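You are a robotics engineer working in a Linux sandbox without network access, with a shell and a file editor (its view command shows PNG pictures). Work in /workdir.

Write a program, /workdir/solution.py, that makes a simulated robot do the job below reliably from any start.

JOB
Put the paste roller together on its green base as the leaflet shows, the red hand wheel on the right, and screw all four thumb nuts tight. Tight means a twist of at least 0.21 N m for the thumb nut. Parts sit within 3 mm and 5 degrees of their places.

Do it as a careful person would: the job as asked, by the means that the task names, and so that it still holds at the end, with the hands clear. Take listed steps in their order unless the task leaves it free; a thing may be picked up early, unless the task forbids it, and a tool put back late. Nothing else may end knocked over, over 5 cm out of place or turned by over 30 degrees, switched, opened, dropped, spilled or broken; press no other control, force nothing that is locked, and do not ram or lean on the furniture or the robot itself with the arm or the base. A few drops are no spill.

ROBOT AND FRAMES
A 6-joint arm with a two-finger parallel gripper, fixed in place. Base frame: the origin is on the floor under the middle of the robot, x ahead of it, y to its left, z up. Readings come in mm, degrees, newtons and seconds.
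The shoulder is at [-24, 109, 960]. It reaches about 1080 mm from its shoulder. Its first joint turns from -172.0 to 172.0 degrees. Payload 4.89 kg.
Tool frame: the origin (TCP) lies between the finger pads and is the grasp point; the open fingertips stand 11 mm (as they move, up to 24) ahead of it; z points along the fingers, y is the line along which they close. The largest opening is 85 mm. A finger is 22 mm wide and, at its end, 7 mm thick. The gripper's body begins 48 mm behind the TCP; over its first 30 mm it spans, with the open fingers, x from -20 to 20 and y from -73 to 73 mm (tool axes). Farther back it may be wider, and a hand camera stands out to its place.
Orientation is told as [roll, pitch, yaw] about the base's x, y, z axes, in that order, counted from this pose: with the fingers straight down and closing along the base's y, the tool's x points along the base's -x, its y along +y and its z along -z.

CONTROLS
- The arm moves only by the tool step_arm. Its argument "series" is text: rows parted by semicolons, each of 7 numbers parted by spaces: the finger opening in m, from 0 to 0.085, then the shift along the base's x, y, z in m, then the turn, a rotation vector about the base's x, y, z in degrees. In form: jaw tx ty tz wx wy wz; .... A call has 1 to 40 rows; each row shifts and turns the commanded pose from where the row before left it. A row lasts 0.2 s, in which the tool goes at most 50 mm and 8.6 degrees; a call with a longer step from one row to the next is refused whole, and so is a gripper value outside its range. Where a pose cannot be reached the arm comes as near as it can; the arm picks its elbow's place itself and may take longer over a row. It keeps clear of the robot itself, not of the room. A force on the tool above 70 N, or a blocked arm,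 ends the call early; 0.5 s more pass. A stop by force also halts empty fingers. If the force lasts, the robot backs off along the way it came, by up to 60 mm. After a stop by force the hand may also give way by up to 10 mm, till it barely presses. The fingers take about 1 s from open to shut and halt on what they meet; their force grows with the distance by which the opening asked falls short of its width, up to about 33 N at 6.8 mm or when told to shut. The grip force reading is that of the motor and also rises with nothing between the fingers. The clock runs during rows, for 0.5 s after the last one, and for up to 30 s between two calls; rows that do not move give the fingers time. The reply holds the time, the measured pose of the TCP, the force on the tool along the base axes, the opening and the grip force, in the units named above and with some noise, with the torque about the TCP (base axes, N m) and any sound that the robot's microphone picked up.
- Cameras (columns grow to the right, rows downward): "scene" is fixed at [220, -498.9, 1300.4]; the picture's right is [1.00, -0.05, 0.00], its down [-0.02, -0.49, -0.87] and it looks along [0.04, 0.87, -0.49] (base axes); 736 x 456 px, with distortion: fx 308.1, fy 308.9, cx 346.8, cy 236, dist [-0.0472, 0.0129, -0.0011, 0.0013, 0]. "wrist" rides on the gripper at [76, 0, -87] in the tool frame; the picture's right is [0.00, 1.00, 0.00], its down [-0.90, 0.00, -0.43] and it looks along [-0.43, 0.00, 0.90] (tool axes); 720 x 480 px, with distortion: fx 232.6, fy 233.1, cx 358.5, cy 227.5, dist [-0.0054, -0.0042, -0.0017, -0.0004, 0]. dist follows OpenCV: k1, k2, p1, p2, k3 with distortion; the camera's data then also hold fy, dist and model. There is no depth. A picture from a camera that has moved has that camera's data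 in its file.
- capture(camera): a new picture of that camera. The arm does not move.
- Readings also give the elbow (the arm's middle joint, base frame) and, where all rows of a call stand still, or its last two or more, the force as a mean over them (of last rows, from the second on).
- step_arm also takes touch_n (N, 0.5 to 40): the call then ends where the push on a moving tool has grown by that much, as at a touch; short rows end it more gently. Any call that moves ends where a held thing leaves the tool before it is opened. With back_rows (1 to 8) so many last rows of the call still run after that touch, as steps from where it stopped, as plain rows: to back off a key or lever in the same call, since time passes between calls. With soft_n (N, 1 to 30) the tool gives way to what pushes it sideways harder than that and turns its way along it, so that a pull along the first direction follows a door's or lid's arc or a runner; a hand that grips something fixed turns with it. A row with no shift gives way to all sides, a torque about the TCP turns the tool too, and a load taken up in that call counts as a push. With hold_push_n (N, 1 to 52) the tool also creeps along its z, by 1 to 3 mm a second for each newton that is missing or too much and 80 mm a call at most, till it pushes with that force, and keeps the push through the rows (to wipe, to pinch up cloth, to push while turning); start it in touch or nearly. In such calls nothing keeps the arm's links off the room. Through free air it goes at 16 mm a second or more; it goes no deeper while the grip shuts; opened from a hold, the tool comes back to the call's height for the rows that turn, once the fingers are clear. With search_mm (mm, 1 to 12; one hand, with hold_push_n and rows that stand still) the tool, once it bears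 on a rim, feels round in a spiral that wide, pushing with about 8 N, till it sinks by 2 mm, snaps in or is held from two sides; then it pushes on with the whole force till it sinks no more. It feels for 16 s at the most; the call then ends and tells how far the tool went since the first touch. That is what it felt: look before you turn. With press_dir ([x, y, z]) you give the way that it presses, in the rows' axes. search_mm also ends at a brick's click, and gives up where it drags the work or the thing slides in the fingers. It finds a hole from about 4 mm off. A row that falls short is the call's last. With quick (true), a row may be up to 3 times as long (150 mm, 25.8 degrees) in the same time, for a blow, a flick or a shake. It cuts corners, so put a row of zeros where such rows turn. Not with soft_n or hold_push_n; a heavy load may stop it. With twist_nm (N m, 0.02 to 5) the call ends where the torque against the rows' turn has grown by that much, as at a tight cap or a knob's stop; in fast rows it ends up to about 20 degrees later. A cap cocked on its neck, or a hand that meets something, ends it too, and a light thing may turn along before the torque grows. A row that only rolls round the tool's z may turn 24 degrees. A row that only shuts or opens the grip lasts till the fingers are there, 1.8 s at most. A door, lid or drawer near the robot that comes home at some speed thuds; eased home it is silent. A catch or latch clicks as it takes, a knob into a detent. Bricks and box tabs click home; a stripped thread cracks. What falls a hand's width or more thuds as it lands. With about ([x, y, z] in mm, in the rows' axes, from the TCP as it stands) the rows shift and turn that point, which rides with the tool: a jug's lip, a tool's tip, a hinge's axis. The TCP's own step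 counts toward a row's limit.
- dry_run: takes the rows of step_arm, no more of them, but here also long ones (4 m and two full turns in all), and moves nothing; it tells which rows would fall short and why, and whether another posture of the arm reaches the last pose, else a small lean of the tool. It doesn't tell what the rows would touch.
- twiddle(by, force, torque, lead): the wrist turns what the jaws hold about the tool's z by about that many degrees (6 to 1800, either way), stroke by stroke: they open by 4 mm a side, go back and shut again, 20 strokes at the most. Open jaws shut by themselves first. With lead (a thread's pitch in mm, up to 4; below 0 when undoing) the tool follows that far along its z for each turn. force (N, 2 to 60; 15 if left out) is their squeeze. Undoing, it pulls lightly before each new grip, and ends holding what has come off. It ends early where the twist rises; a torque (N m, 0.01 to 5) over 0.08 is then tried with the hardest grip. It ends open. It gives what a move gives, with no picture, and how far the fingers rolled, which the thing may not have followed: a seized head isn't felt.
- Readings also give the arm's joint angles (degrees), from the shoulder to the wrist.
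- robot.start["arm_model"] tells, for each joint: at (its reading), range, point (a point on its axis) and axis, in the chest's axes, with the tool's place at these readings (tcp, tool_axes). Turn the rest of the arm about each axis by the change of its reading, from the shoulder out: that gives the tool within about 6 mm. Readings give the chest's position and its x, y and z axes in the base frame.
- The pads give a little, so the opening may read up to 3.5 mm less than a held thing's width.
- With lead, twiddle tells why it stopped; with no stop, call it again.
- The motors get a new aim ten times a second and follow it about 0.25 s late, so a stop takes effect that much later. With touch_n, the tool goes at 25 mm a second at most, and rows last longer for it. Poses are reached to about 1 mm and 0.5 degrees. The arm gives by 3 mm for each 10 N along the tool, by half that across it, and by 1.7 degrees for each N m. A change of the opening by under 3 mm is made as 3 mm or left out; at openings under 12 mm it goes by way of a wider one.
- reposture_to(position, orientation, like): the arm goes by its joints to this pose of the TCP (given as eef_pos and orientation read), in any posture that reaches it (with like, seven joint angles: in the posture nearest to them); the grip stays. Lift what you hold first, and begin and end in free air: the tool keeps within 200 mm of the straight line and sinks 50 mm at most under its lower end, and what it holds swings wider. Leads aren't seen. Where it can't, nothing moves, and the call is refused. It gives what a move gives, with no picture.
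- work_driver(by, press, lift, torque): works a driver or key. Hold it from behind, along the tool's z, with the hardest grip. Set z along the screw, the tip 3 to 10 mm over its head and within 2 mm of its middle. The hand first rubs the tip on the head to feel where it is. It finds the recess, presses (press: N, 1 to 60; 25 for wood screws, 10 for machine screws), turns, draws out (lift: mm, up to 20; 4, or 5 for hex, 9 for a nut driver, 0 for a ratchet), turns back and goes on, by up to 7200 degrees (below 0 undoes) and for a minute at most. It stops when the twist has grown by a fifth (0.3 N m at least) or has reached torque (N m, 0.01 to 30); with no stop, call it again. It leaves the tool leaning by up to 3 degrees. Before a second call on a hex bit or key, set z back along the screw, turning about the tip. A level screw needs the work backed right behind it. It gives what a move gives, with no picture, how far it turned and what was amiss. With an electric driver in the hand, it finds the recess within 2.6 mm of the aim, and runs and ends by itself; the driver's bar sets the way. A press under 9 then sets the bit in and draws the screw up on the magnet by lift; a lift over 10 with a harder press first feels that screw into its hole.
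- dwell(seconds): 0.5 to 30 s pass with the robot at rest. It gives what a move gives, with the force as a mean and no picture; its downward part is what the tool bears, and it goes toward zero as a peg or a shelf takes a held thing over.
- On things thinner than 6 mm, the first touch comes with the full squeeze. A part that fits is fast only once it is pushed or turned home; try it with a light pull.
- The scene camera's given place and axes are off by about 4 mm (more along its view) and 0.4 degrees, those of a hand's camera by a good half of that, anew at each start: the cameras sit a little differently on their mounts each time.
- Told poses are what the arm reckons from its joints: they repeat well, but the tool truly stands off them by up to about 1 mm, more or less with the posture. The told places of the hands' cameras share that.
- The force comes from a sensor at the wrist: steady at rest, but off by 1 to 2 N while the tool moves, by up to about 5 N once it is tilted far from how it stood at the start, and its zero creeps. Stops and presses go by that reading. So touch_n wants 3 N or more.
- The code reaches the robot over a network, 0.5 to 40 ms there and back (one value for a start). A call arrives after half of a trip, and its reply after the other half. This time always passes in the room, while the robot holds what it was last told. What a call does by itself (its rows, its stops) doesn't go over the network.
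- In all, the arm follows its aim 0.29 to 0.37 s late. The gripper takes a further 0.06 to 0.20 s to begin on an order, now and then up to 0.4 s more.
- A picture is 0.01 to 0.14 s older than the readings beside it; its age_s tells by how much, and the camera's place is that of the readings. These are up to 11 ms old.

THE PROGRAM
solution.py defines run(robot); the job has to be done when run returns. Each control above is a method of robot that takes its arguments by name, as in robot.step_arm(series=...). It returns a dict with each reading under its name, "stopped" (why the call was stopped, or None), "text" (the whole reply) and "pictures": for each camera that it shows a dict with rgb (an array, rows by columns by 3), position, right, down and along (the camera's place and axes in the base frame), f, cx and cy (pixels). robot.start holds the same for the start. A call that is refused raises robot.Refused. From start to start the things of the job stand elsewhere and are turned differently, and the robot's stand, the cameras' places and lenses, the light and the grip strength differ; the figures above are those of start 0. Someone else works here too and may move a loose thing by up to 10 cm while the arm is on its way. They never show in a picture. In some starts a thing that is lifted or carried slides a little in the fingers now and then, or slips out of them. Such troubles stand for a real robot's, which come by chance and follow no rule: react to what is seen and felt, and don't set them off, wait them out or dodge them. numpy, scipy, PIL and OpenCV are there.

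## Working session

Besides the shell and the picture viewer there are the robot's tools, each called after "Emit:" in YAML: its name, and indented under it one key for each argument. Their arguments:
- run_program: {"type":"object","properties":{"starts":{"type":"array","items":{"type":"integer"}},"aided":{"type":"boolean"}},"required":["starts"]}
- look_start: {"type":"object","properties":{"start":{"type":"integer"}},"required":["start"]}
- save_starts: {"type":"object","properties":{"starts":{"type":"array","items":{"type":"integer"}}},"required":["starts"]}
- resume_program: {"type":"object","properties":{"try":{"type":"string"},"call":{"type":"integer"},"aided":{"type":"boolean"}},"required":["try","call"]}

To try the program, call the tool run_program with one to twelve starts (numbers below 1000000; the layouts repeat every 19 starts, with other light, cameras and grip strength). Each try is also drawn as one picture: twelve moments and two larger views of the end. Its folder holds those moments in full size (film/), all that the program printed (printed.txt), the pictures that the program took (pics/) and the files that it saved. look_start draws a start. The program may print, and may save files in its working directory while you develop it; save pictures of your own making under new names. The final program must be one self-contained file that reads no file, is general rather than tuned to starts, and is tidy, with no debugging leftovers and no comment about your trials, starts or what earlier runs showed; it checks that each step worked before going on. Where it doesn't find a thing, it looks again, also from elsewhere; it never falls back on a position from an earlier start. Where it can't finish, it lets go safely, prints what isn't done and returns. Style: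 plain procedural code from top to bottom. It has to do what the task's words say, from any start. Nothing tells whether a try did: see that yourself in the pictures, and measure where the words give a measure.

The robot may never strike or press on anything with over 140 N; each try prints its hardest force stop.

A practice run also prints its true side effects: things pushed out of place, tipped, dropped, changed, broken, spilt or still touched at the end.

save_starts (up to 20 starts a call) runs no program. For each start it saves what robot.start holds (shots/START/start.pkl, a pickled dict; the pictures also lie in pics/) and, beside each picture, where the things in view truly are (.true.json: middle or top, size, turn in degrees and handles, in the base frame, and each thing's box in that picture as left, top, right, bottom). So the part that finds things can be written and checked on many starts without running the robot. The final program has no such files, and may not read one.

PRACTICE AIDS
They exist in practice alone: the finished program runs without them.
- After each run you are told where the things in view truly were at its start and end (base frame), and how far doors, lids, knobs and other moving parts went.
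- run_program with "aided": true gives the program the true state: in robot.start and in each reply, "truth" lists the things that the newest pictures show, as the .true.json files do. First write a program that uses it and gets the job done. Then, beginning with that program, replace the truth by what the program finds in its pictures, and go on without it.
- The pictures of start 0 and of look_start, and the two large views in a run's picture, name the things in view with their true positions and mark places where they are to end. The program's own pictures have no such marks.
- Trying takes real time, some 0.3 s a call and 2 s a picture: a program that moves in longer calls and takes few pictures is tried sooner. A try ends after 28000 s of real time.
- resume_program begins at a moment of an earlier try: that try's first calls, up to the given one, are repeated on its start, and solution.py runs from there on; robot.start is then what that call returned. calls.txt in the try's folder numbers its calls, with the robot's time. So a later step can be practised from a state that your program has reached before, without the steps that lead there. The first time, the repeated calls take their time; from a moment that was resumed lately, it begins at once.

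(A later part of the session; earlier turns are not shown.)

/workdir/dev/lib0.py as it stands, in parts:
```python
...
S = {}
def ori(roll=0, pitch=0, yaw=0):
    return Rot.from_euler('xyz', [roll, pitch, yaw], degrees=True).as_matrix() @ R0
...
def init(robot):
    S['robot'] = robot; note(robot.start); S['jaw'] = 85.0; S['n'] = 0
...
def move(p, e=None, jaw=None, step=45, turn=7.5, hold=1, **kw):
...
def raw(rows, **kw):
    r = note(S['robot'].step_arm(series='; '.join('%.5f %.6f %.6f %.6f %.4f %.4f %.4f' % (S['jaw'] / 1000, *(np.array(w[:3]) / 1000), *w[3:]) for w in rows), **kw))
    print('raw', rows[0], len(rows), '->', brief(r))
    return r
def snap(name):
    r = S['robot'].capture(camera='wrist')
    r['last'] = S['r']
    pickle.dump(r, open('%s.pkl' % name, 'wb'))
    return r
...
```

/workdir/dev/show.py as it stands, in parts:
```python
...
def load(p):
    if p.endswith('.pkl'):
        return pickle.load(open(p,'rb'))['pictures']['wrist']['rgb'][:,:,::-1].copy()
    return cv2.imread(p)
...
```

View /workdir/v/m1.png

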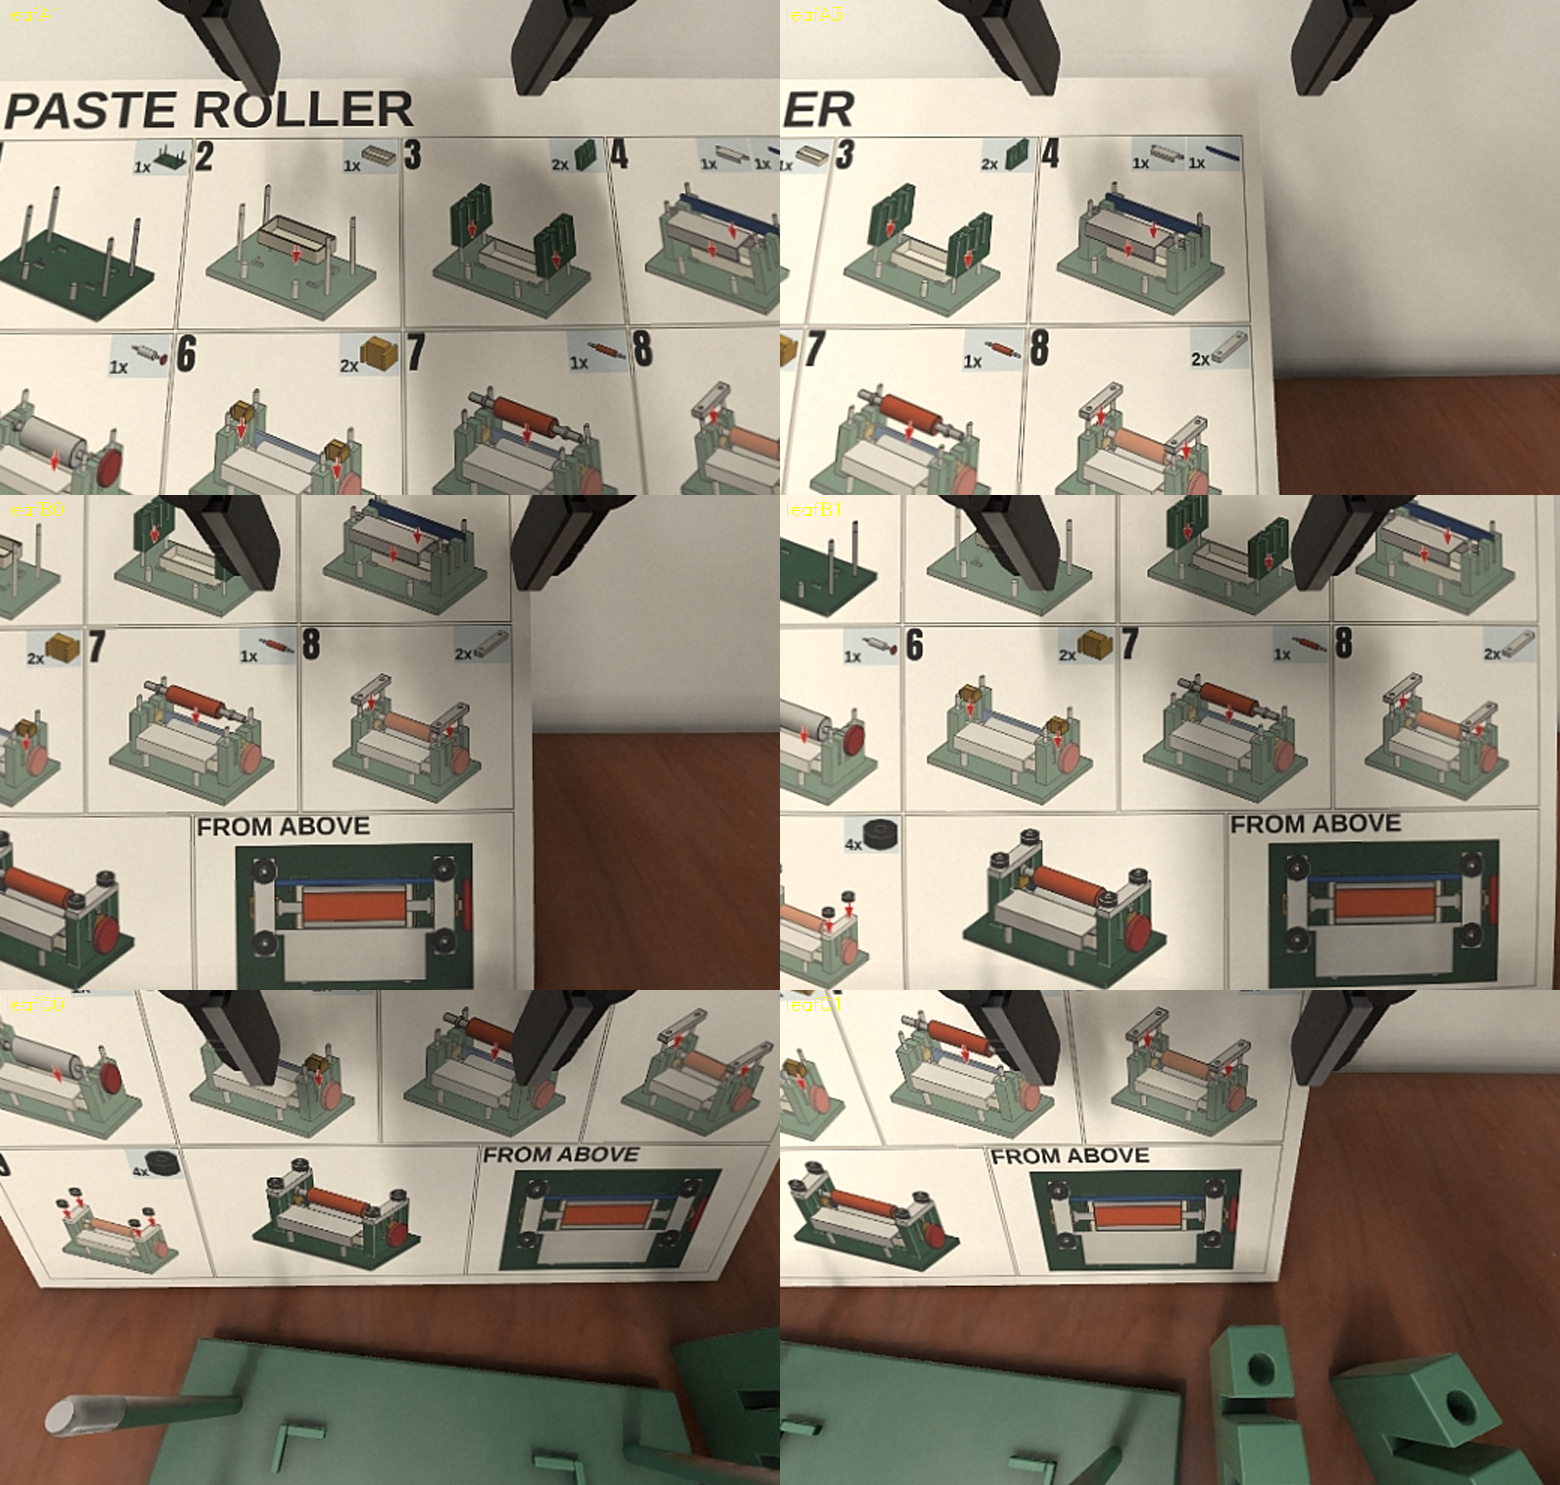

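```bash
cd /workdir; cat > dev/ba0.py <<'EOF'
import pickle,glob,numpy as np,cv2,sys,os
from scipy.spatial.transform import Rotation as Rot
from scipy.optimize import least_squares
sys.path.insert(0,'dev'); from lib0 import ori
np.set_printoptions(precision=3,suppress=True,linewidth=160)
for f in sorted(glob.glob('runs/006_start7/*.pkl'))[:7]+['shots/%d/start.pkl'%i for i in (7,0,1,2,3,9,11)]:
    r=pickle.load(open(f,'rb'));P=r['pictures']['wrist'];l=r.get('last',r);R=ori(*l['orientation'])
    print(f,R.T@(P['position']-l['eef_pos']),R.T@P['along'],R.T@P['right'])
fs=[f for f in sorted(glob.glob('runs/005_start7/*.pkl')) if not os.path.basename(f).startswith(('leaf','base_l','base_r','base_f'))]+sorted(glob.glob('runs/006_start7/*.pkl'))
sift=cv2.SIFT_create(3000,contrastThreshold=0.008)
V=[]
for f in fs:
    P=pickle.load(open(f,'rb'))['pictures']['wrist']
    g=cv2.cvtColor(P['rgb'],cv2.COLOR_RGB2GRAY);m=np.zeros_like(g);m[:262]=255
    k,d=sift.detectAndCompute(g,m)
    K=np.array([[P['f'],0,P['cx']],[0,P['fy'],P['cy']],[0,0,1]])
    x=cv2.undistortPoints(np.array([p.pt for p in k])[:,None]-0.25,K,np.array(P['dist']))[:,0]
    V.append((P['position'],np.c_[P['right'],P['down'],P['along']],np.c_[x,np.ones(len(x))],d))
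bf=cv2.BFMatcher();M=[]
for i in range(len(V)):
    for j in range(i):
        if not 25<np.linalg.norm(V[i][0]-V[j][0])<230: continue
        for a,b in bf.knnMatch(V[i][3],V[j][3],k=2):
            if a.distance<0.7*b.distance: M.append((i,j,*V[i][2][a.queryIdx],*V[j][2][a.trainIdx]))
M=np.array(M);I=M[:,0].astype(int);J=M[:,1].astype(int)
C=np.array([v[0] for v in V]);Rr=np.array([v[1] for v in V])
def res(q,s=slice(None)):
    R=Rr@Rot.from_rotvec(q[3:6],degrees=True).as_matrix();c=C+Rr@q[:3]
    k=np.array([1+q[6]/100,1+q[6]/100,1]) if len(q)>6 else 1
    o=np.array([q[7]/232,q[8]/232,0]) if len(q)>7 else 0
    a=np.einsum('nij,nj->ni',R[I[s]],M[s,2:5]*k+o);b=np.einsum('nij,nj->ni',R[J[s]],M[s,5:8]*k+o);t=c[I[s]]-c[J[s]]
    a/=np.linalg.norm(a,axis=1)[:,None];b/=np.linalg.norm(b,axis=1)[:,None]
    return 232*np.sum(np.cross(t,a)*b,1)/np.hypot(np.linalg.norm(np.cross(t,a),axis=1),np.linalg.norm(np.cross(t,b),axis=1))
for n in (6,7,9):
    q=np.zeros(n);s=abs(res(q))<6;print(len(M),s.sum(),np.median(abs(res(q,s))))
    o=least_squares(res,q,args=(s,),loss='cauchy',f_scale=0.3);print(o.x,np.median(abs(o.fun)),np.sqrt(np.diag(np.linalg.inv(o.jac.T@o.jac)))*0.3)
EOF
python3 dev/ba0.py
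```

```text
runs/006_start7/base_90.pkl [ 75.054   0.576 -87.768] [-0.433  0.     0.902] [-0.     1.    -0.001]
runs/006_start7/base_f.pkl [ 75.595   0.485 -88.088] [-0.431  0.002  0.902] [-0.001  1.    -0.003]
runs/006_start7/base_l.pkl [ 76.151   0.951 -87.966] [-0.43   0.001  0.903] [ 0.     1.    -0.001]
runs/006_start7/base_r.pkl [ 76.344   0.513 -87.502] [-0.431  0.002  0.902] [ 0.001  1.    -0.002]
runs/006_start7/leafA0.pkl [ 75.378   0.652 -87.822] [-0.431  0.002  0.902] [-0.001  1.    -0.003]
runs/006_start7/leafA1.pkl [ 75.719   0.754 -88.166] [-0.43   0.001  0.903] [-0.002  1.    -0.001]
runs/006_start7/leafA2.pkl [ 75.507   0.252 -88.096] [-0.43   0.002  0.903] [-0.001  1.    -0.003]
shots/7/start.pkl [ 76.4     0.547 -87.701] [-0.43   0.003  0.903] [ 0.     1.    -0.003]
shots/0/start.pkl [ 75.     -0.447 -87.701] [-0.431 -0.     0.903] [-0.001  1.    -0.001]
shots/1/start.pkl [ 74.999   0.831 -88.   ] [-0.43   0.     0.903] [-0.002  1.    -0.002]
shots/2/start.pkl [ 74.847   0.178 -87.731] [-0.43   0.001  0.903] [0.002 1.    0.   ]
shots/3/start.pkl [ 76.2   0.6 -88.1] [-0.431 -0.001  0.902] [-0.001  1.     0.   ]
shots/9/start.pkl [ 75.449   1.322 -88.03 ] [-0.429 -0.001  0.903] [0.001 1.    0.001]
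shots/11/start.pkl [ 77.      0.034 -88.3  ] [-0.431  0.001  0.902] [ 0.001  1.    -0.   ]
10385 5241 0.5773248759672623
[ 2.01  -1.333 -4.335  0.14  -0.088 -0.053] 0.16198166675399814 [0.057 0.071 0.044 0.016 0.01  0.006]
10385 5241 0.5773248759672623
[ 2.022 -1.381 -4.593  0.136 -0.09  -0.054 -0.158] 0.1617520346373073 [0.055 0.071 0.114 0.016 0.009 0.005 0.067]
10385 5241 0.5773248759672623
[ 1.943 -1.52  -4.455  0.146 -0.095 -0.055 -0.103  0.123  0.194] 0.16264638563680464 [0.083 0.152 0.148 0.019 0.01  0.005 0.074 0.102 0.188]
```

```bash
cd /workdir; python3 - <<'EOF'
import pickle,glob,numpy as np,sys
sys.path.insert(0,'dev'); from lib0 import ori
from scipy.spatial.transform import Rotation as Rot
np.set_printoptions(precision=2,suppress=True,linewidth=160)
s,c=0.4305,np.sqrt(1-0.4305**2)
Rtc=np.array([[0,1,0],[-c,0,-s],[-s,0,c]]).T
for f in sorted(glob.glob('runs/006_start7/*.pkl'))+['shots/%d/start.pkl'%i for i in range(19)]:
    r=pickle.load(open(f,'rb'));P=r['pictures']['wrist'];l=r.get('last',r);R=ori(*l['orientation'])
    Rc=np.c_[P['right'],P['down'],P['along']];Rt=Rc@Rtc.T
    print(f[-16:],l['eef_pos'],l['orientation'],P['position']-Rt@[75.7,0,-87.9]-l['eef_pos'],Rot.from_matrix(Rt@R.T).as_rotvec(degrees=True))
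EOF
```

```text
art7/base_90.pkl [825.0, 47.1, 929.8] [0.2, 0.1, 89.9] [-0.6   0.88  0.06] [ 0.15  0.03 -0.01]
tart7/base_f.pkl [719.8, 30.0, 879.7] [-0.2, -35.1, 0.2] [0.01 0.67 0.32] [ 0.15 -0.05  0.05]
tart7/base_l.pkl [850.0, 119.9, 899.7] [0.1, 0.1, 0.3] [-0.45  1.08  0.07] [0.07 0.   0.02]
tart7/base_r.pkl [850.1, -69.7, 900.5] [-0.1, -0.3, -0.1] [-0.6   0.69 -0.37] [ 0.09 -0.02  0.03]
tart7/leafA0.pkl [1039.9, 149.9, 1019.6] [0.1, -45.0, -0.1] [0.28 0.82 0.28] [ 0.14 -0.05  0.07]
tart7/leafA1.pkl [1040.9, 49.7, 1020.2] [0.1, -45.1, 0.0] [-0.2   0.74  0.11] [ 0.14  0.03 -0.02]
tart7/leafA2.pkl [1039.5, -49.7, 1020.1] [0.1, -45.1, -0.1] [-0.    0.42  0.27] [0.16 0.   0.07]
tart7/leafA3.pkl [1039.7, -120.2, 1019.8] [0.0, -45.0, -0.1] [0.09 0.75 0.36] [ 0.13 -0.04  0.02]
tart7/leafB0.pkl [1010.5, -99.3, 945.1] [0.2, -35.0, -0.1] [-0.14  0.72  0.04] [ 0.16 -0.06 -0.03]
tart7/leafB1.pkl [1009.7, 19.8, 945.1] [-0.1, -34.8, 0.1] [-0.08  0.79  0.19] [ 0.12  0.02 -0.01]
tart7/leafB2.pkl [1010.4, 140.2, 945.0] [0.2, -35.1, -0.2] [-0.32  0.84 -0.01] [ 0.14  0.01 -0.02]
tart7/leafC0.pkl [989.0, 39.4, 894.7] [-0.4, -10.1, 0.0] [-0.11  1.06  0.02] [ 0.12 -0.05  0.02]
tart7/leafC1.pkl [990.6, -100.4, 895.2] [0.1, -9.8, 0.0] [-0.55  0.66  0.27] [ 0.09  0.   -0.  ]
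hots/0/start.pkl [313.4, 364.8, 1139.7] [0.1, 0.0, 0.0] [ 0.73 -0.49 -0.18] [ 0.03 -0.02 -0.07]
hots/1/start.pkl [403.7, 367.7, 1141.2] [0.0, 0.0, 0.1] [0.68 0.81 0.08] [ 0.09  0.01 -0.12]
hots/2/start.pkl [485.1, 275.8, 1109.1] [-0.1, -0.1, 0.1] [ 0.84  0.29 -0.19] [-0.01  0.01  0.1 ]
hots/3/start.pkl [559.6, 146.8, 1067.7] [0.0, 0.0, 0.0] [-0.48  0.49  0.22] [-0.02 -0.01 -0.05]
hots/4/start.pkl [492.0, 189.7, 1137.3] [0.0, 0.0, 0.0] [ 0.35  0.65 -0.04] [-0.08  0.03 -0.02]
hots/5/start.pkl [579.7, -151.6, 1128.5] [0.0, 0.0, 0.0] [-0.8   0.14 -0.09] [-0.02  0.06 -0.02]
hots/6/start.pkl [439.7, -221.6, 1084.2] [-0.1, 0.1, 0.0] [ 0.05 -1.29  0.27] [ 0.02 -0.   -0.05]
hots/7/start.pkl [529.2, -185.3, 1087.0] [-0.1, 0.0, 0.0] [-0.75  0.85 -0.25] [0.18 0.03 0.02]
hots/8/start.pkl [447.8, 395.6, 1131.3] [0.0, 0.0, 0.0] [-0.58 -0.44  0.12] [ 0.04 -0.01 -0.01]
hots/9/start.pkl [381.5, 303.5, 1090.3] [0.1, -0.1, -0.1] [0.11 1.31 0.  ] [-0.08  0.1   0.08]
ots/10/start.pkl [514.1, 170.6, 1092.9] [0.0, 0.0, 0.0] [ 0.25 -1.18 -0.04] [-0.04  0.03 -0.01]
ots/11/start.pkl [356.0, 358.0, 1140.4] [0.0, 0.0, 0.1] [-1.21  0.16  0.47] [ 0.02 -0.06  0.07]
ots/12/start.pkl [254.6, 376.0, 1051.0] [0.0, 0.0, 0.1] [0.76 0.18 0.15] [-0.02 -0.04 -0.09]
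ots/13/start.pkl [427.2, -283.6, 1119.0] [0.1, -0.1, 0.0] [ 1.17 -0.3   0.15] [-0.03 -0.02 -0.  ]
ots/14/start.pkl [360.3, -245.8, 1049.9] [0.0, -0.1, -0.1] [-1.06 -0.69  0.12] [ 0.05  0.08 -0.02]
ots/15/start.pkl [522.9, 108.2, 1131.7] [0.0, 0.0, 0.0] [-1.09  0.95  0.33] [-0.02  0.06  0.06]
ots/16/start.pkl [620.0, 137.9, 1045.8] [0.0, 0.0, -0.1] [-0.6  -0.26 -0.08] [-0.04  0.06  0.03]
ots/17/start.pkl [577.1, -145.1, 1087.7] [0.0, 0.0, 0.0] [-0.88  0.39 -0.07] [0.02 0.05 0.05]
ots/18/start.pkl [496.1, 168.5, 1128.9] [0.0, -0.1, 0.0] [ 0.65 -0.68 -0.24] [-0.03  0.13 -0.02]
```

```bash
cd /workdir; cat > dev/meas.py <<'EOF'
import pickle,numpy as np,cv2,os
from scipy.spatial.transform import Rotation as Rot
np.set_printoptions(precision=2,suppress=True,linewidth=160)
Q=np.array([2.01,-1.333,-4.335,0.14,-0.088,-0.053])
def loadv(n,q=Q):
    for d in ('runs/006_start7','runs/005_start7'):
        f=f'/workdir/{d}/{n}.pkl'
        if os.path.exists(f): break
    P=pickle.load(open(f,'rb'))['pictures']['wrist']
    R=np.c_[P['right'],P['down'],P['along']]
    return dict(P,c=P['position']+R@q[:3],R=R@Rot.from_rotvec(q[3:],degrees=True).as_matrix())
def proj(v,X):
    Y=(X-v['c'])@v['R'];x=Y[...,0]/Y[...,2];y=Y[...,1]/Y[...,2];k1,k2,p1,p2,k3=v['dist'];r=x*x+y*y;g=1+k1*r+k2*r*r
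    return np.stack([v['f']*(x*g+2*p1*x*y+p2*(r+2*x*x))+v['cx'],v['fy']*(y*g+p1*(r+2*y*y)+2*p2*x*y)+v['cy']],-1)
def Rz(a): return Rot.from_euler('z',a,degrees=True).as_matrix()
def ortho(n,pose,plane,val,ra,rb,s,grid=10,gain=1):
    v=loadv(n);a,b=np.meshgrid(np.arange(ra[0],ra[1],1/s),np.arange(rb[1],rb[0],-1/s));c=a*0+val
    L={'z':(a,b,c),'x':(c,a,b),'y':(a,c,b)}[plane];X=np.stack(L,-1)@Rz(pose[3]).T+pose[:3]
    uv=proj(v,X).astype(np.float32);im=cv2.remap(v['rgb'][:,:,::-1],uv[...,0],uv[...,1],cv2.INTER_CUBIC);im=np.clip(im*float(gain),0,255).astype(np.uint8)
    for x in range(-300,300,grid):
        for y in range(-300,300,grid):
            cv2.circle(im,(int(round((x-ra[0])*s)),int(round((rb[1]-y)*s))),1,(255,255,0) if x and y else (0,0,255),-1)
        if x%20==0 or s>5:
          cv2.putText(im,str(x),(int((x-ra[0])*s)-8,im.shape[0]-3),0,0.35,(0,255,255));cv2.putText(im,str(x),(0,int((rb[1]-x)*s)+4),0,0.35,(0,255,255))
    return im
def stack(rows,out):
    R=[]
    for r in rows:
        h=max(i.shape[0] for i in r);R.append(np.hstack([np.pad(i,((0,h-i.shape[0]),(0,0),(0,0))) for i in r]))
    w=max(r.shape[1] for r in R);cv2.imwrite(out,np.vstack([np.pad(r,((0,0),(0,w-r.shape[1]),(0,0))) for r in R]))
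EOF
python3 - <<'EOF'
import sys; sys.path.insert(0,'dev')
from meas import *
ch=np.array([856,-210,740,-73.]);br=np.array([626,-184,740,-63.]);bl=np.array([676,-18,740,-73.]);nu=np.array([604,-111,740,-17.]);ba=np.array([831,28,740,-96.])
c2=ch+[0,0,0,90];b2=br+[0,0,0,90]
stack([[ortho('ch_90',c2,'z',82,(-60,60),(-15,15),7),ortho('br_90',b2,'z',12,(-60,60),(-15,15),7)],
[ortho('ch_side',c2,'y',-11,(-60,60),(-5,90),5,gain=2),ortho('blk_0',bl,'z',25,(-20,20),(-20,20),10,5),ortho('blk_s2',bl,'x',15,(-15,15),(-10,30),10,5),ortho('nut_0',nu,'z',15,(-18,18),(-20,20),10,5)],
[ortho('base_0',ba,'z',12,(-135,135),(-90,90),4),ortho('base_f',ba,'y',-30,(20,135),(-10,135),5)]],'v/m1.png')
EOF
```

```text
(no output)
```

View /workdir/v/m1.png

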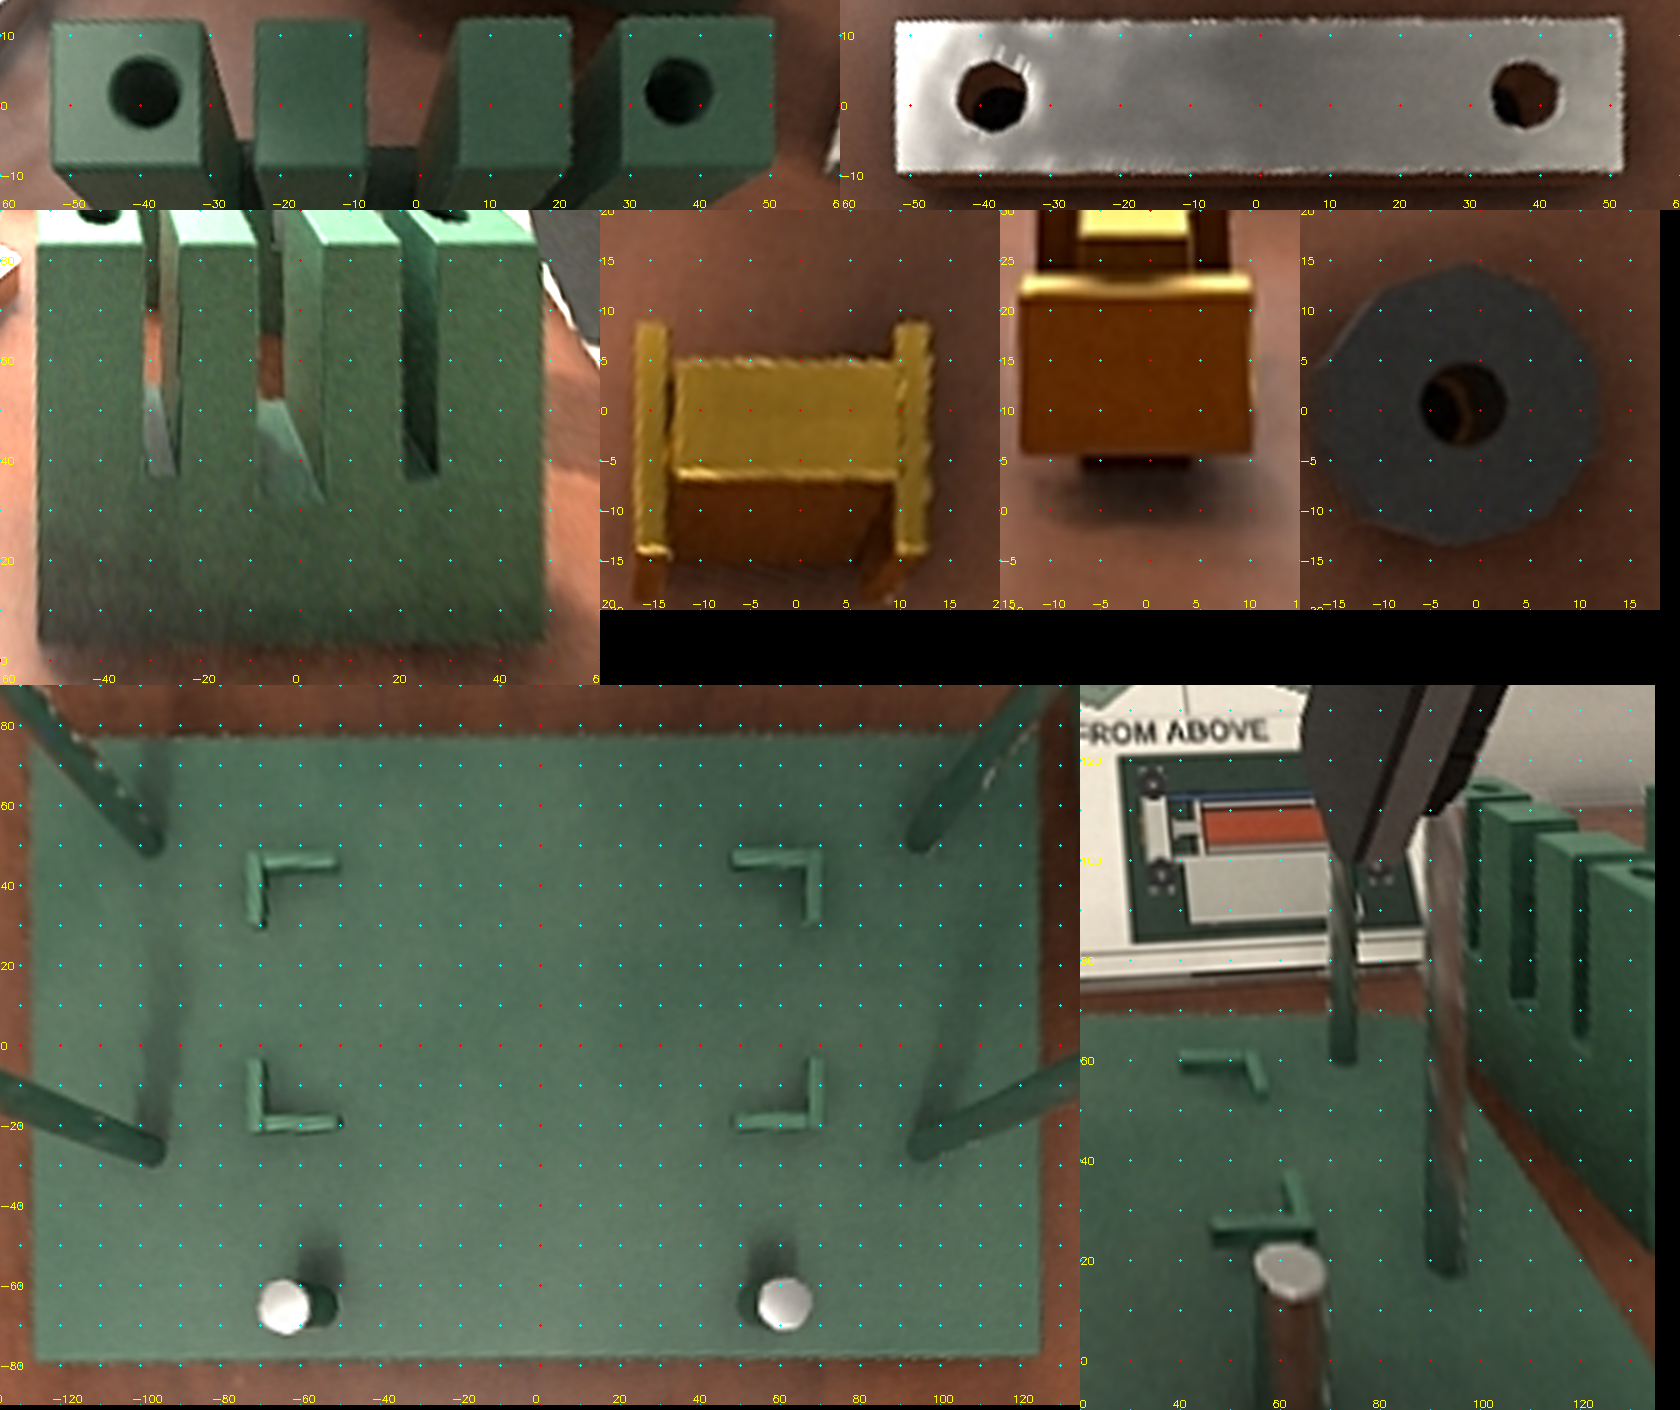

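```bash
cd /workdir; python3 - <<'EOF'
import sys; sys.path.insert(0,'dev')
from meas import *
o=np.array([-1,1.5,0,0])
dr=np.array([687,355,740,4.])+o;ro=np.array([684,279,740,4.])+o;sc=np.array([687,225,740,4.])+o;fe=np.array([760,-304,740,8.])+o;tr=np.array([684,121,740,-96.])+o;nu=np.array([605,165,740,0.])+o
stack([[ortho('rack_-90',dr,'z',32,(-130,130),(-32,32),3.3),ortho('rack_90',ro,'z',32,(-120,120),(-32,32),3.3)],
[ortho('rack_s',sc,'y',-3,(-110,110),(-5,40),3.8),ortho('rack_90',sc,'z',34,(-110,110),(-20,25),3.8)],
[ortho('feed_-90',fe,'z',27,(-110,110),(-35,35),3.8),ortho('feed_90',fe,'z',24,(-110,110),(-35,35),3.8)],
[ortho('feed_side',fe,'y',28,(-110,110),(-10,40),3.8,gain=1.5),ortho('feed_end0',fe,'x',-75,(-35,35),(-10,35),6,5,gain=1.5),ortho('ch_side',np.array([657,-83,740,0.])+o,'y',0,(-25,25),(-10,35),6,5,gain=1.5)],
[ortho('tr_0',tr,'z',28,(-75,75),(-35,35),4),ortho('rack_e',ro,'x',-68,(-80,110),(-5,65),5)]],'v/m1.png')
EOF
```

```text
(no output)
```

View /workdir/v/m1.png

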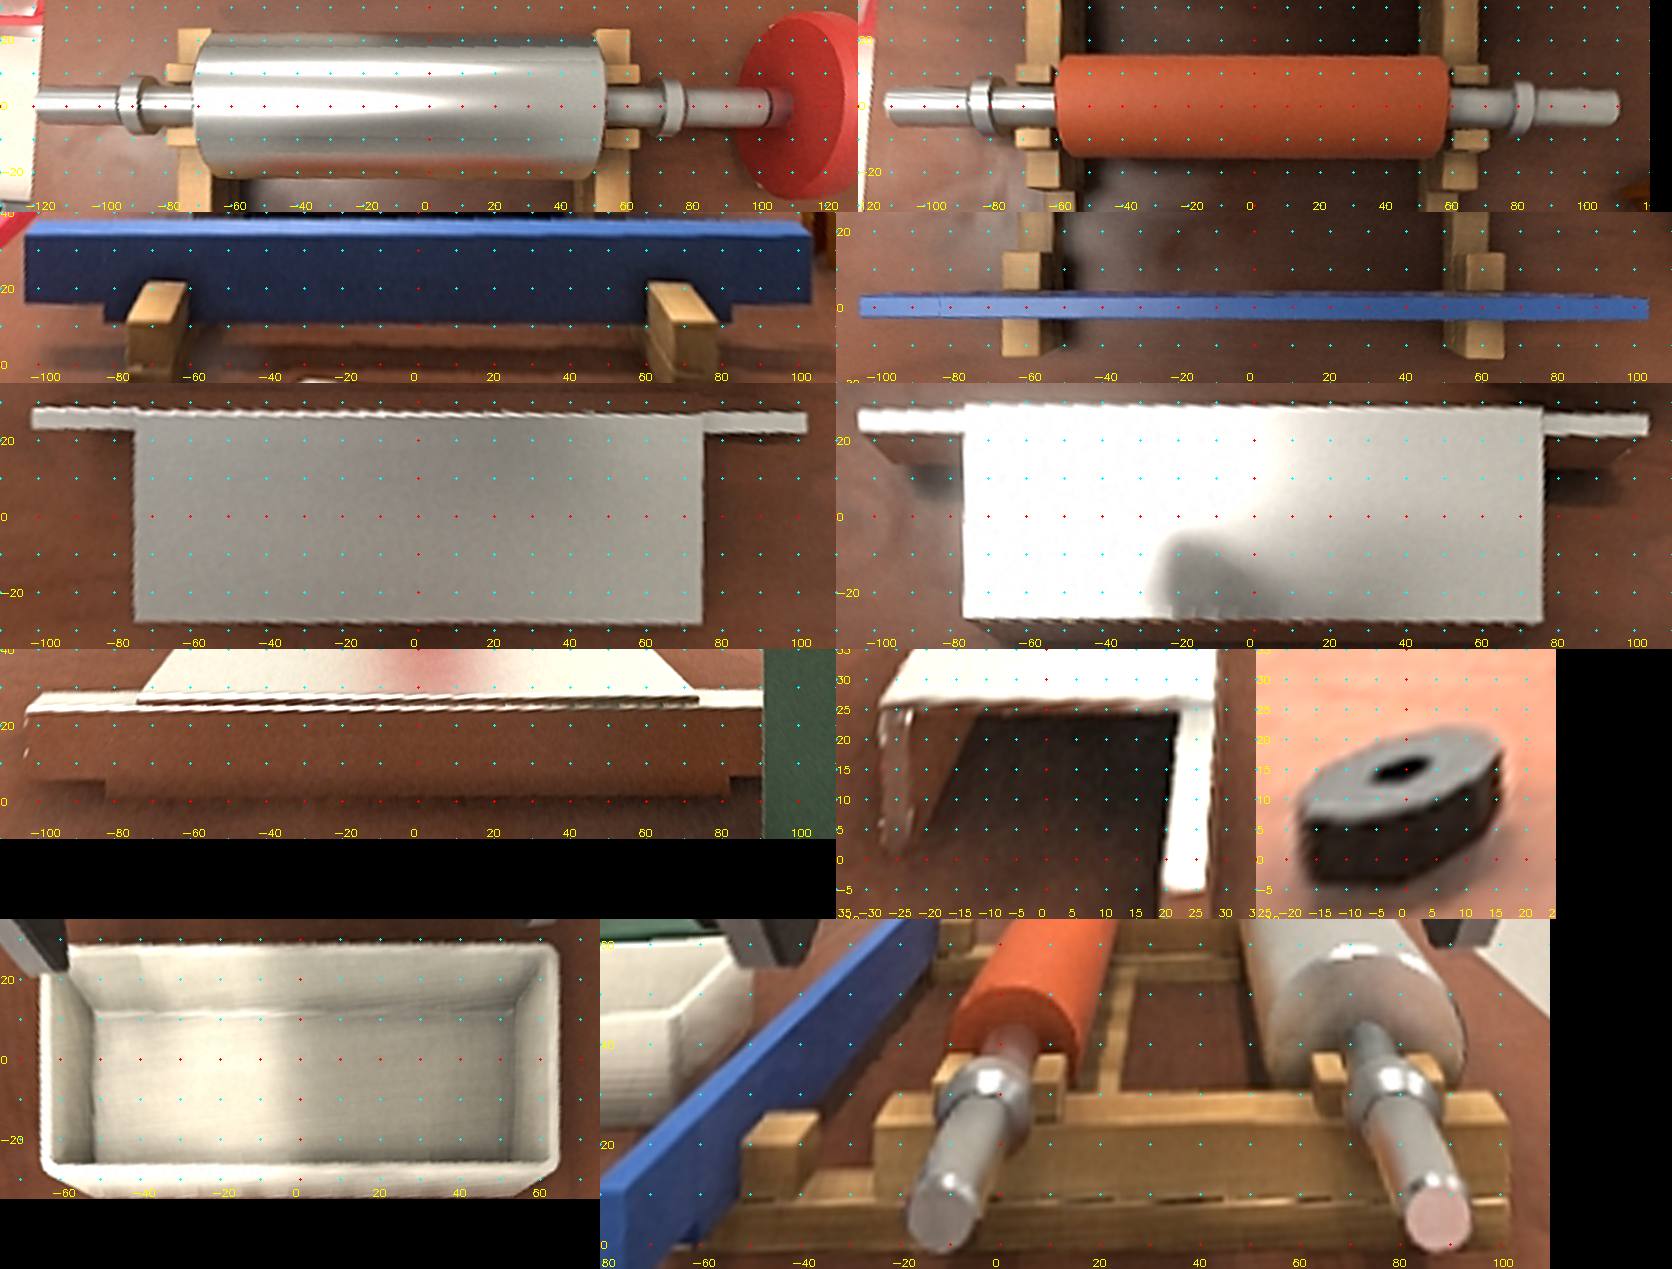

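```bash
cd /workdir; cat dev/lib0.py > solution.py; cat >> solution.py <<'EOF'
def run(robot):
    init(robot)
    C = S['p'].copy(); W = np.zeros(3); Z = [0] * 6
    import io, contextlib
    def go(tag, rows, **kw):
        nonlocal C, W
        with contextlib.redirect_stdout(io.StringIO()):
            r = raw(rows, **kw)
        a = np.sum(np.array(rows, float), 0); C += a[:3]; W += a[3:]
        print(tag, np.round(S['p'] - C, 1), np.round(S['e'] - W, 1), r['ft_force'], r['t'])
    for k in range(6): go('big', [[20 * (-1) ** k, 10 * (-1) ** k, 0, 0, 0, 0]] * 2 + [Z] * 2)
    for k in range(6): go('x3', [[3 * (-1) ** k, 0, 0, 0, 0, 0]] + [Z] * 2)
    for k in range(6): go('x1', [[1, 0, 0, 0, 0, 0]] + [Z] * 2)
    for k in range(6): go('z5', [[0, 0, 5 * (-1) ** k, 0, 0, 0]] + [Z] * 2)
    for k in range(6): go('z5+x.2', [[0.2, 0, -5, 0, 0, 0]] + [Z] * 2)
    for k in range(6): go('big,z', [[20 * (-1) ** k, 10 * (-1) ** k, 10, 0, 0, 0], Z, [0, 0, -5, 0, 0, 0], [0, 0, -5, 0, 0, 0]] + [Z] * 2)
    for k in range(6): go('taper', [[s * (-1) ** k, s * (-1) ** k, 0, 0, 0, s * 0.4 * (-1) ** k] for s in (20, 10, 5, 2, 1, 0.5, 0.2)] + [Z] * 2)
    for k in range(6): go('yaw5', [[0, 0, 0, 0, 0, 5 * (-1) ** k]] + [Z] * 2)
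    for k in range(6): go('z5+yaw.1', [[0, 0, 5, 0, 0, 0.1]] + [Z] * 2)
    for k in range(4): go('z touch', [[0, 0, -2, 0, 0, 0]] * 4 + [Z] * 2, touch_n=6)
    for k in range(4): go('z soft', [[0, 0, 2, 0, 0, 0]] * 4 + [Z] * 2, soft_n=3)
    for k in range(4): go('z1', [[0, 0, 1, 0, 0, 0]] * 4 + [Z] * 2)
    def sc(n):
        r = robot.capture(camera='scene'); r['last'] = S['r']; pickle.dump(r, open(n + '.pkl', 'wb'))
    move([330, 500, 1190], (0, 0, 0), hold=2); sc('s85')
    for j in (60, 40, 20, 0):
        move([330, 500, 1190], (0, 0, 0), jaw=j, hold=4); sc('s%d' % j); snap('w%d' % j)
    move([330, 500, 1190], (0, 0, 90), jaw=40, hold=2); sc('side')
EOF
```

```text
(no output)
```

Emit:
run_program:
  starts: [8]

```text
start 8: the program ran to its end; ended at 118 s after 82 calls; force stops 0; side effects: none; picture: runs/007_start8/film.png
truly, at the start (base frame, mm): paste roller base middle [878.0, 117.0, 804.0], turned -96.0 degrees; side cheek middle [899.0, -53.0, 781.0], turned -91.0 degrees; bearing block middle [644.0, 287.0, 753.0], turned 85.0 degrees; bridge middle [748.0, -84.0, 746.0], turned -78.0 degrees; side cheek middle [989.0, -152.0, 781.0], turned -45.0 degrees; bearing block middle [664.0, -8.0, 753.0], turned -105.0 degrees; bridge middle [833.0, -133.0, 746.0], turned -90.0 degrees; paste trough middle [727.0, 188.0, 754.0], turned -94.0 degrees; feed plate middle [778.0, -241.0, 753.0], turned -161.0 degrees; paste drum middle [859.0, 439.0, 772.0], turned -4.0 degrees; rubber roller middle [845.0, 364.0, 772.0], turned -4.0 degrees; scraper middle [841.0, 310.0, 762.0], turned -4.0 degrees; thumb nut middle [676.0, 346.0, 747.0], turned -170.0 degrees; thumb nut middle [650.0, 181.0, 747.0], turned 11.0 degrees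; thumb nut middle [711.0, -26.0, 747.0], turned 95.0 degrees; thumb nut middle [643.0, 95.0, 747.0], turned -154.0 degrees
truly, at the end (base frame, mm): paste roller base middle [878.0, 117.0, 804.0], turned -96.0 degrees; side cheek middle [899.0, -53.0, 781.0], turned -91.0 degrees; bearing block middle [644.0, 287.0, 753.0], turned 85.0 degrees; bridge middle [748.0, -84.0, 746.0], turned -78.0 degrees; side cheek middle [989.0, -152.0, 781.0], turned -45.0 degrees; bearing block middle [664.0, -8.0, 753.0], turned -105.0 degrees; bridge middle [833.0, -133.0, 746.0], turned -90.0 degrees; paste trough middle [727.0, 188.0, 754.0], turned -94.0 degrees; feed plate middle [778.0, -241.0, 753.0], turned -161.0 degrees; paste drum middle [859.0, 439.0, 772.0], turned -4.0 degrees; rubber roller middle [845.0, 364.0, 772.0], turned -4.0 degrees; scraper middle [841.0, 310.0, 762.0], turned -4.0 degrees; thumb nut middle [676.0, 346.0, 747.0], turned -170.0 degrees; thumb nut middle [650.0, 181.0, 747.0], turned 11.0 degrees; thumb nut middle [711.0, -26.0, 747.0], turned 95.0 degrees; thumb nut middle [643.0, 95.0, 747.0], turned -154.0 degrees
.7
taper [ 0.  -0.2  0.8] [-0.2  0.2 -0.2] [-0.2, -0.1, -0.3] 59.2
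taper [0.6 0.1 0. ] [0.1 0.  0.2] [0.1, -0.1, -0.3] 61.7
taper [-0.2 -0.1  0.3] [-0.1  0.2 -0.1] [0.0, 0.1, -0.1] 64.2
taper [0.3 0.3 0.1] [ 0.1 -0.1  0.1] [0.2, 0.4, -0.3] 66.7
yaw5 [0.3 0.4 0.1] [ 0.1 -0.1 -0.1] [-0.3, 0.8, -0.5] 68.0
yaw5 [0.3 0.4 0.1] [ 0.1 -0.1  0.1] [0.3, 0.4, -0.3] 69.3
yaw5 [0.3 0.4 0.1] [ 0.1 -0.1 -0.1] [0.3, -0.1, -0.6] 70.6
yaw5 [0.3 0.4 0.1] [ 0.1 -0.1  0.1] [-0.2, 0.2, 0.1] 71.9
yaw5 [0.3 0.4 0.1] [ 0.1 -0.1 -0.1] [0.0, 0.3, 0.1] 73.2
yaw5 [0.3 0.4 0. ] [ 0.1 -0.1  0.1] [0.3, 0.1, 0.4] 74.5
z5+yaw.1 [0.1 0.4 0.3] [ 0.1 -0.1  0. ] [-0.2, 0.2, -0.4] 75.8
z5+yaw.1 [0.1 0.2 0.3] [ 0.1 -0.1 -0.1] [-0.5, -0.2, -0.4] 77.1
z5+yaw.1 [0.2 0.5 0.3] [ 0.1 -0.1 -0.2] [0.3, 0.1, -0.5] 78.4
z5+yaw.1 [0.3 0.5 0.3] [ 0.1 -0.1 -0.3] [-0.2, 0.4, -0.3] 79.7
z5+yaw.1 [0.  0.4 0.5] [ 0.1 -0.1  0.1] [-0.2, 0.4, 0.1] 81.0
z5+yaw.1 [0.2 0.3 0.3] [ 0.1 -0.1  0. ] [-0.3, 0.0, -0.1] 82.3
z touch [0.4 0.3 0.2] [ 0.1 -0.1  0. ] [-0.4, -0.1, 0.5] 84.2
z touch [ 0.3  0.5 -0.1] [ 0.1 -0.1  0. ] [-0.7, 0.0, 0.0] 86.1
z touch [ 0.3  0.4 -0.5] [ 0.1 -0.1  0. ] [0.4, 0.2, 0.5] 88.0
z touch [0.1 0.6 0.2] [ 0.1 -0.1  0. ] [0.2, -0.1, 0.0] 89.9
z soft [-0.1  0.5 -0.2] [ 0.1 -0.1  0. ] [-0.1, 0.4, -0.3] 91.8
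z soft [ 0.  -0.1 -0.1] [ 0.1 -0.1  0. ] [-0.8, 0.2, 0.0] 93.7
z soft [-0.1  0.  -0.2] [ 0.1 -0.1  0. ] [-0.2, 0.0, -0.2] 95.6
z soft [ 0.  -0.2  0. ] [ 0.1 -0.1  0. ] [-0.7, 0.4, 0.2] 97.5
z1 [0.1 0.  0.1] [ 0.1 -0.1  0. ] [0.2, 0.0, -0.3] 99.4
z1 [ 0.  -0.1  0.2] [ 0.1 -0.1  0. ] [-0.1, 0.1, -0.5] 101.3
z1 [0. 0. 0.] [ 0.1 -0.1  0. ] [-0.2, 0.5, -0.2] 103.2
z1 [-0.2 -0.1  0.1] [ 0.1 -0.1  0. ] [-0.1, 0.1, 0.1] 105.1
move [ 330  500 1190] [0. 0. 0.] -> [330.4, 499.9, 1190.4] [-0.1, 0.1, 0.1] F[0.0, 0.1, 0.1] T[-0.01, -0.01, 0.0] w85.1 f0.2 None
move [ 330  500 1190] [0. 0. 0.] -> [330.2, 500.1, 1189.5] [-0.1, 0.2, 0.1] F[-0.5, 0.4, 0.2] T[-0.05, -0.09, 0.0] w60.5 f0.0 None
move [ 330  500 1190] [0. 0. 0.] -> [330.2, 500.1, 1190.5] [-0.1, -0.3, -0.2] F[-0.3, 0.1, -0.1] T[0.01, -0.05, -0.01] w40.5 f0.1 None
move [ 330  500 1190] [0. 0. 0.] -> [329.5, 500.0, 1189.6] [-0.1, 0.2, -0.2] F[0.0, -0.2, 0.1] T[0.04, -0.02, -0.01] w20.5 f0.1 None
move [ 330  500 1190] [0. 0. 0.] -> [330.3, 499.7, 1190.4] [0.4, 0.1, 0.3] F[0.0, 0.0, 0.1] T[0.02, -0.01, -0.01] w0.0 f32.8 None
move [ 330  500 1190] [ 0.  0. 90.] -> [330.3, 499.6, 1190.2] [0.0, -0.2, 89.8] F[-0.3, -0.5, 0.2] T[0.08, -0.05, 0.0] w40.0 f0.1 None
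```

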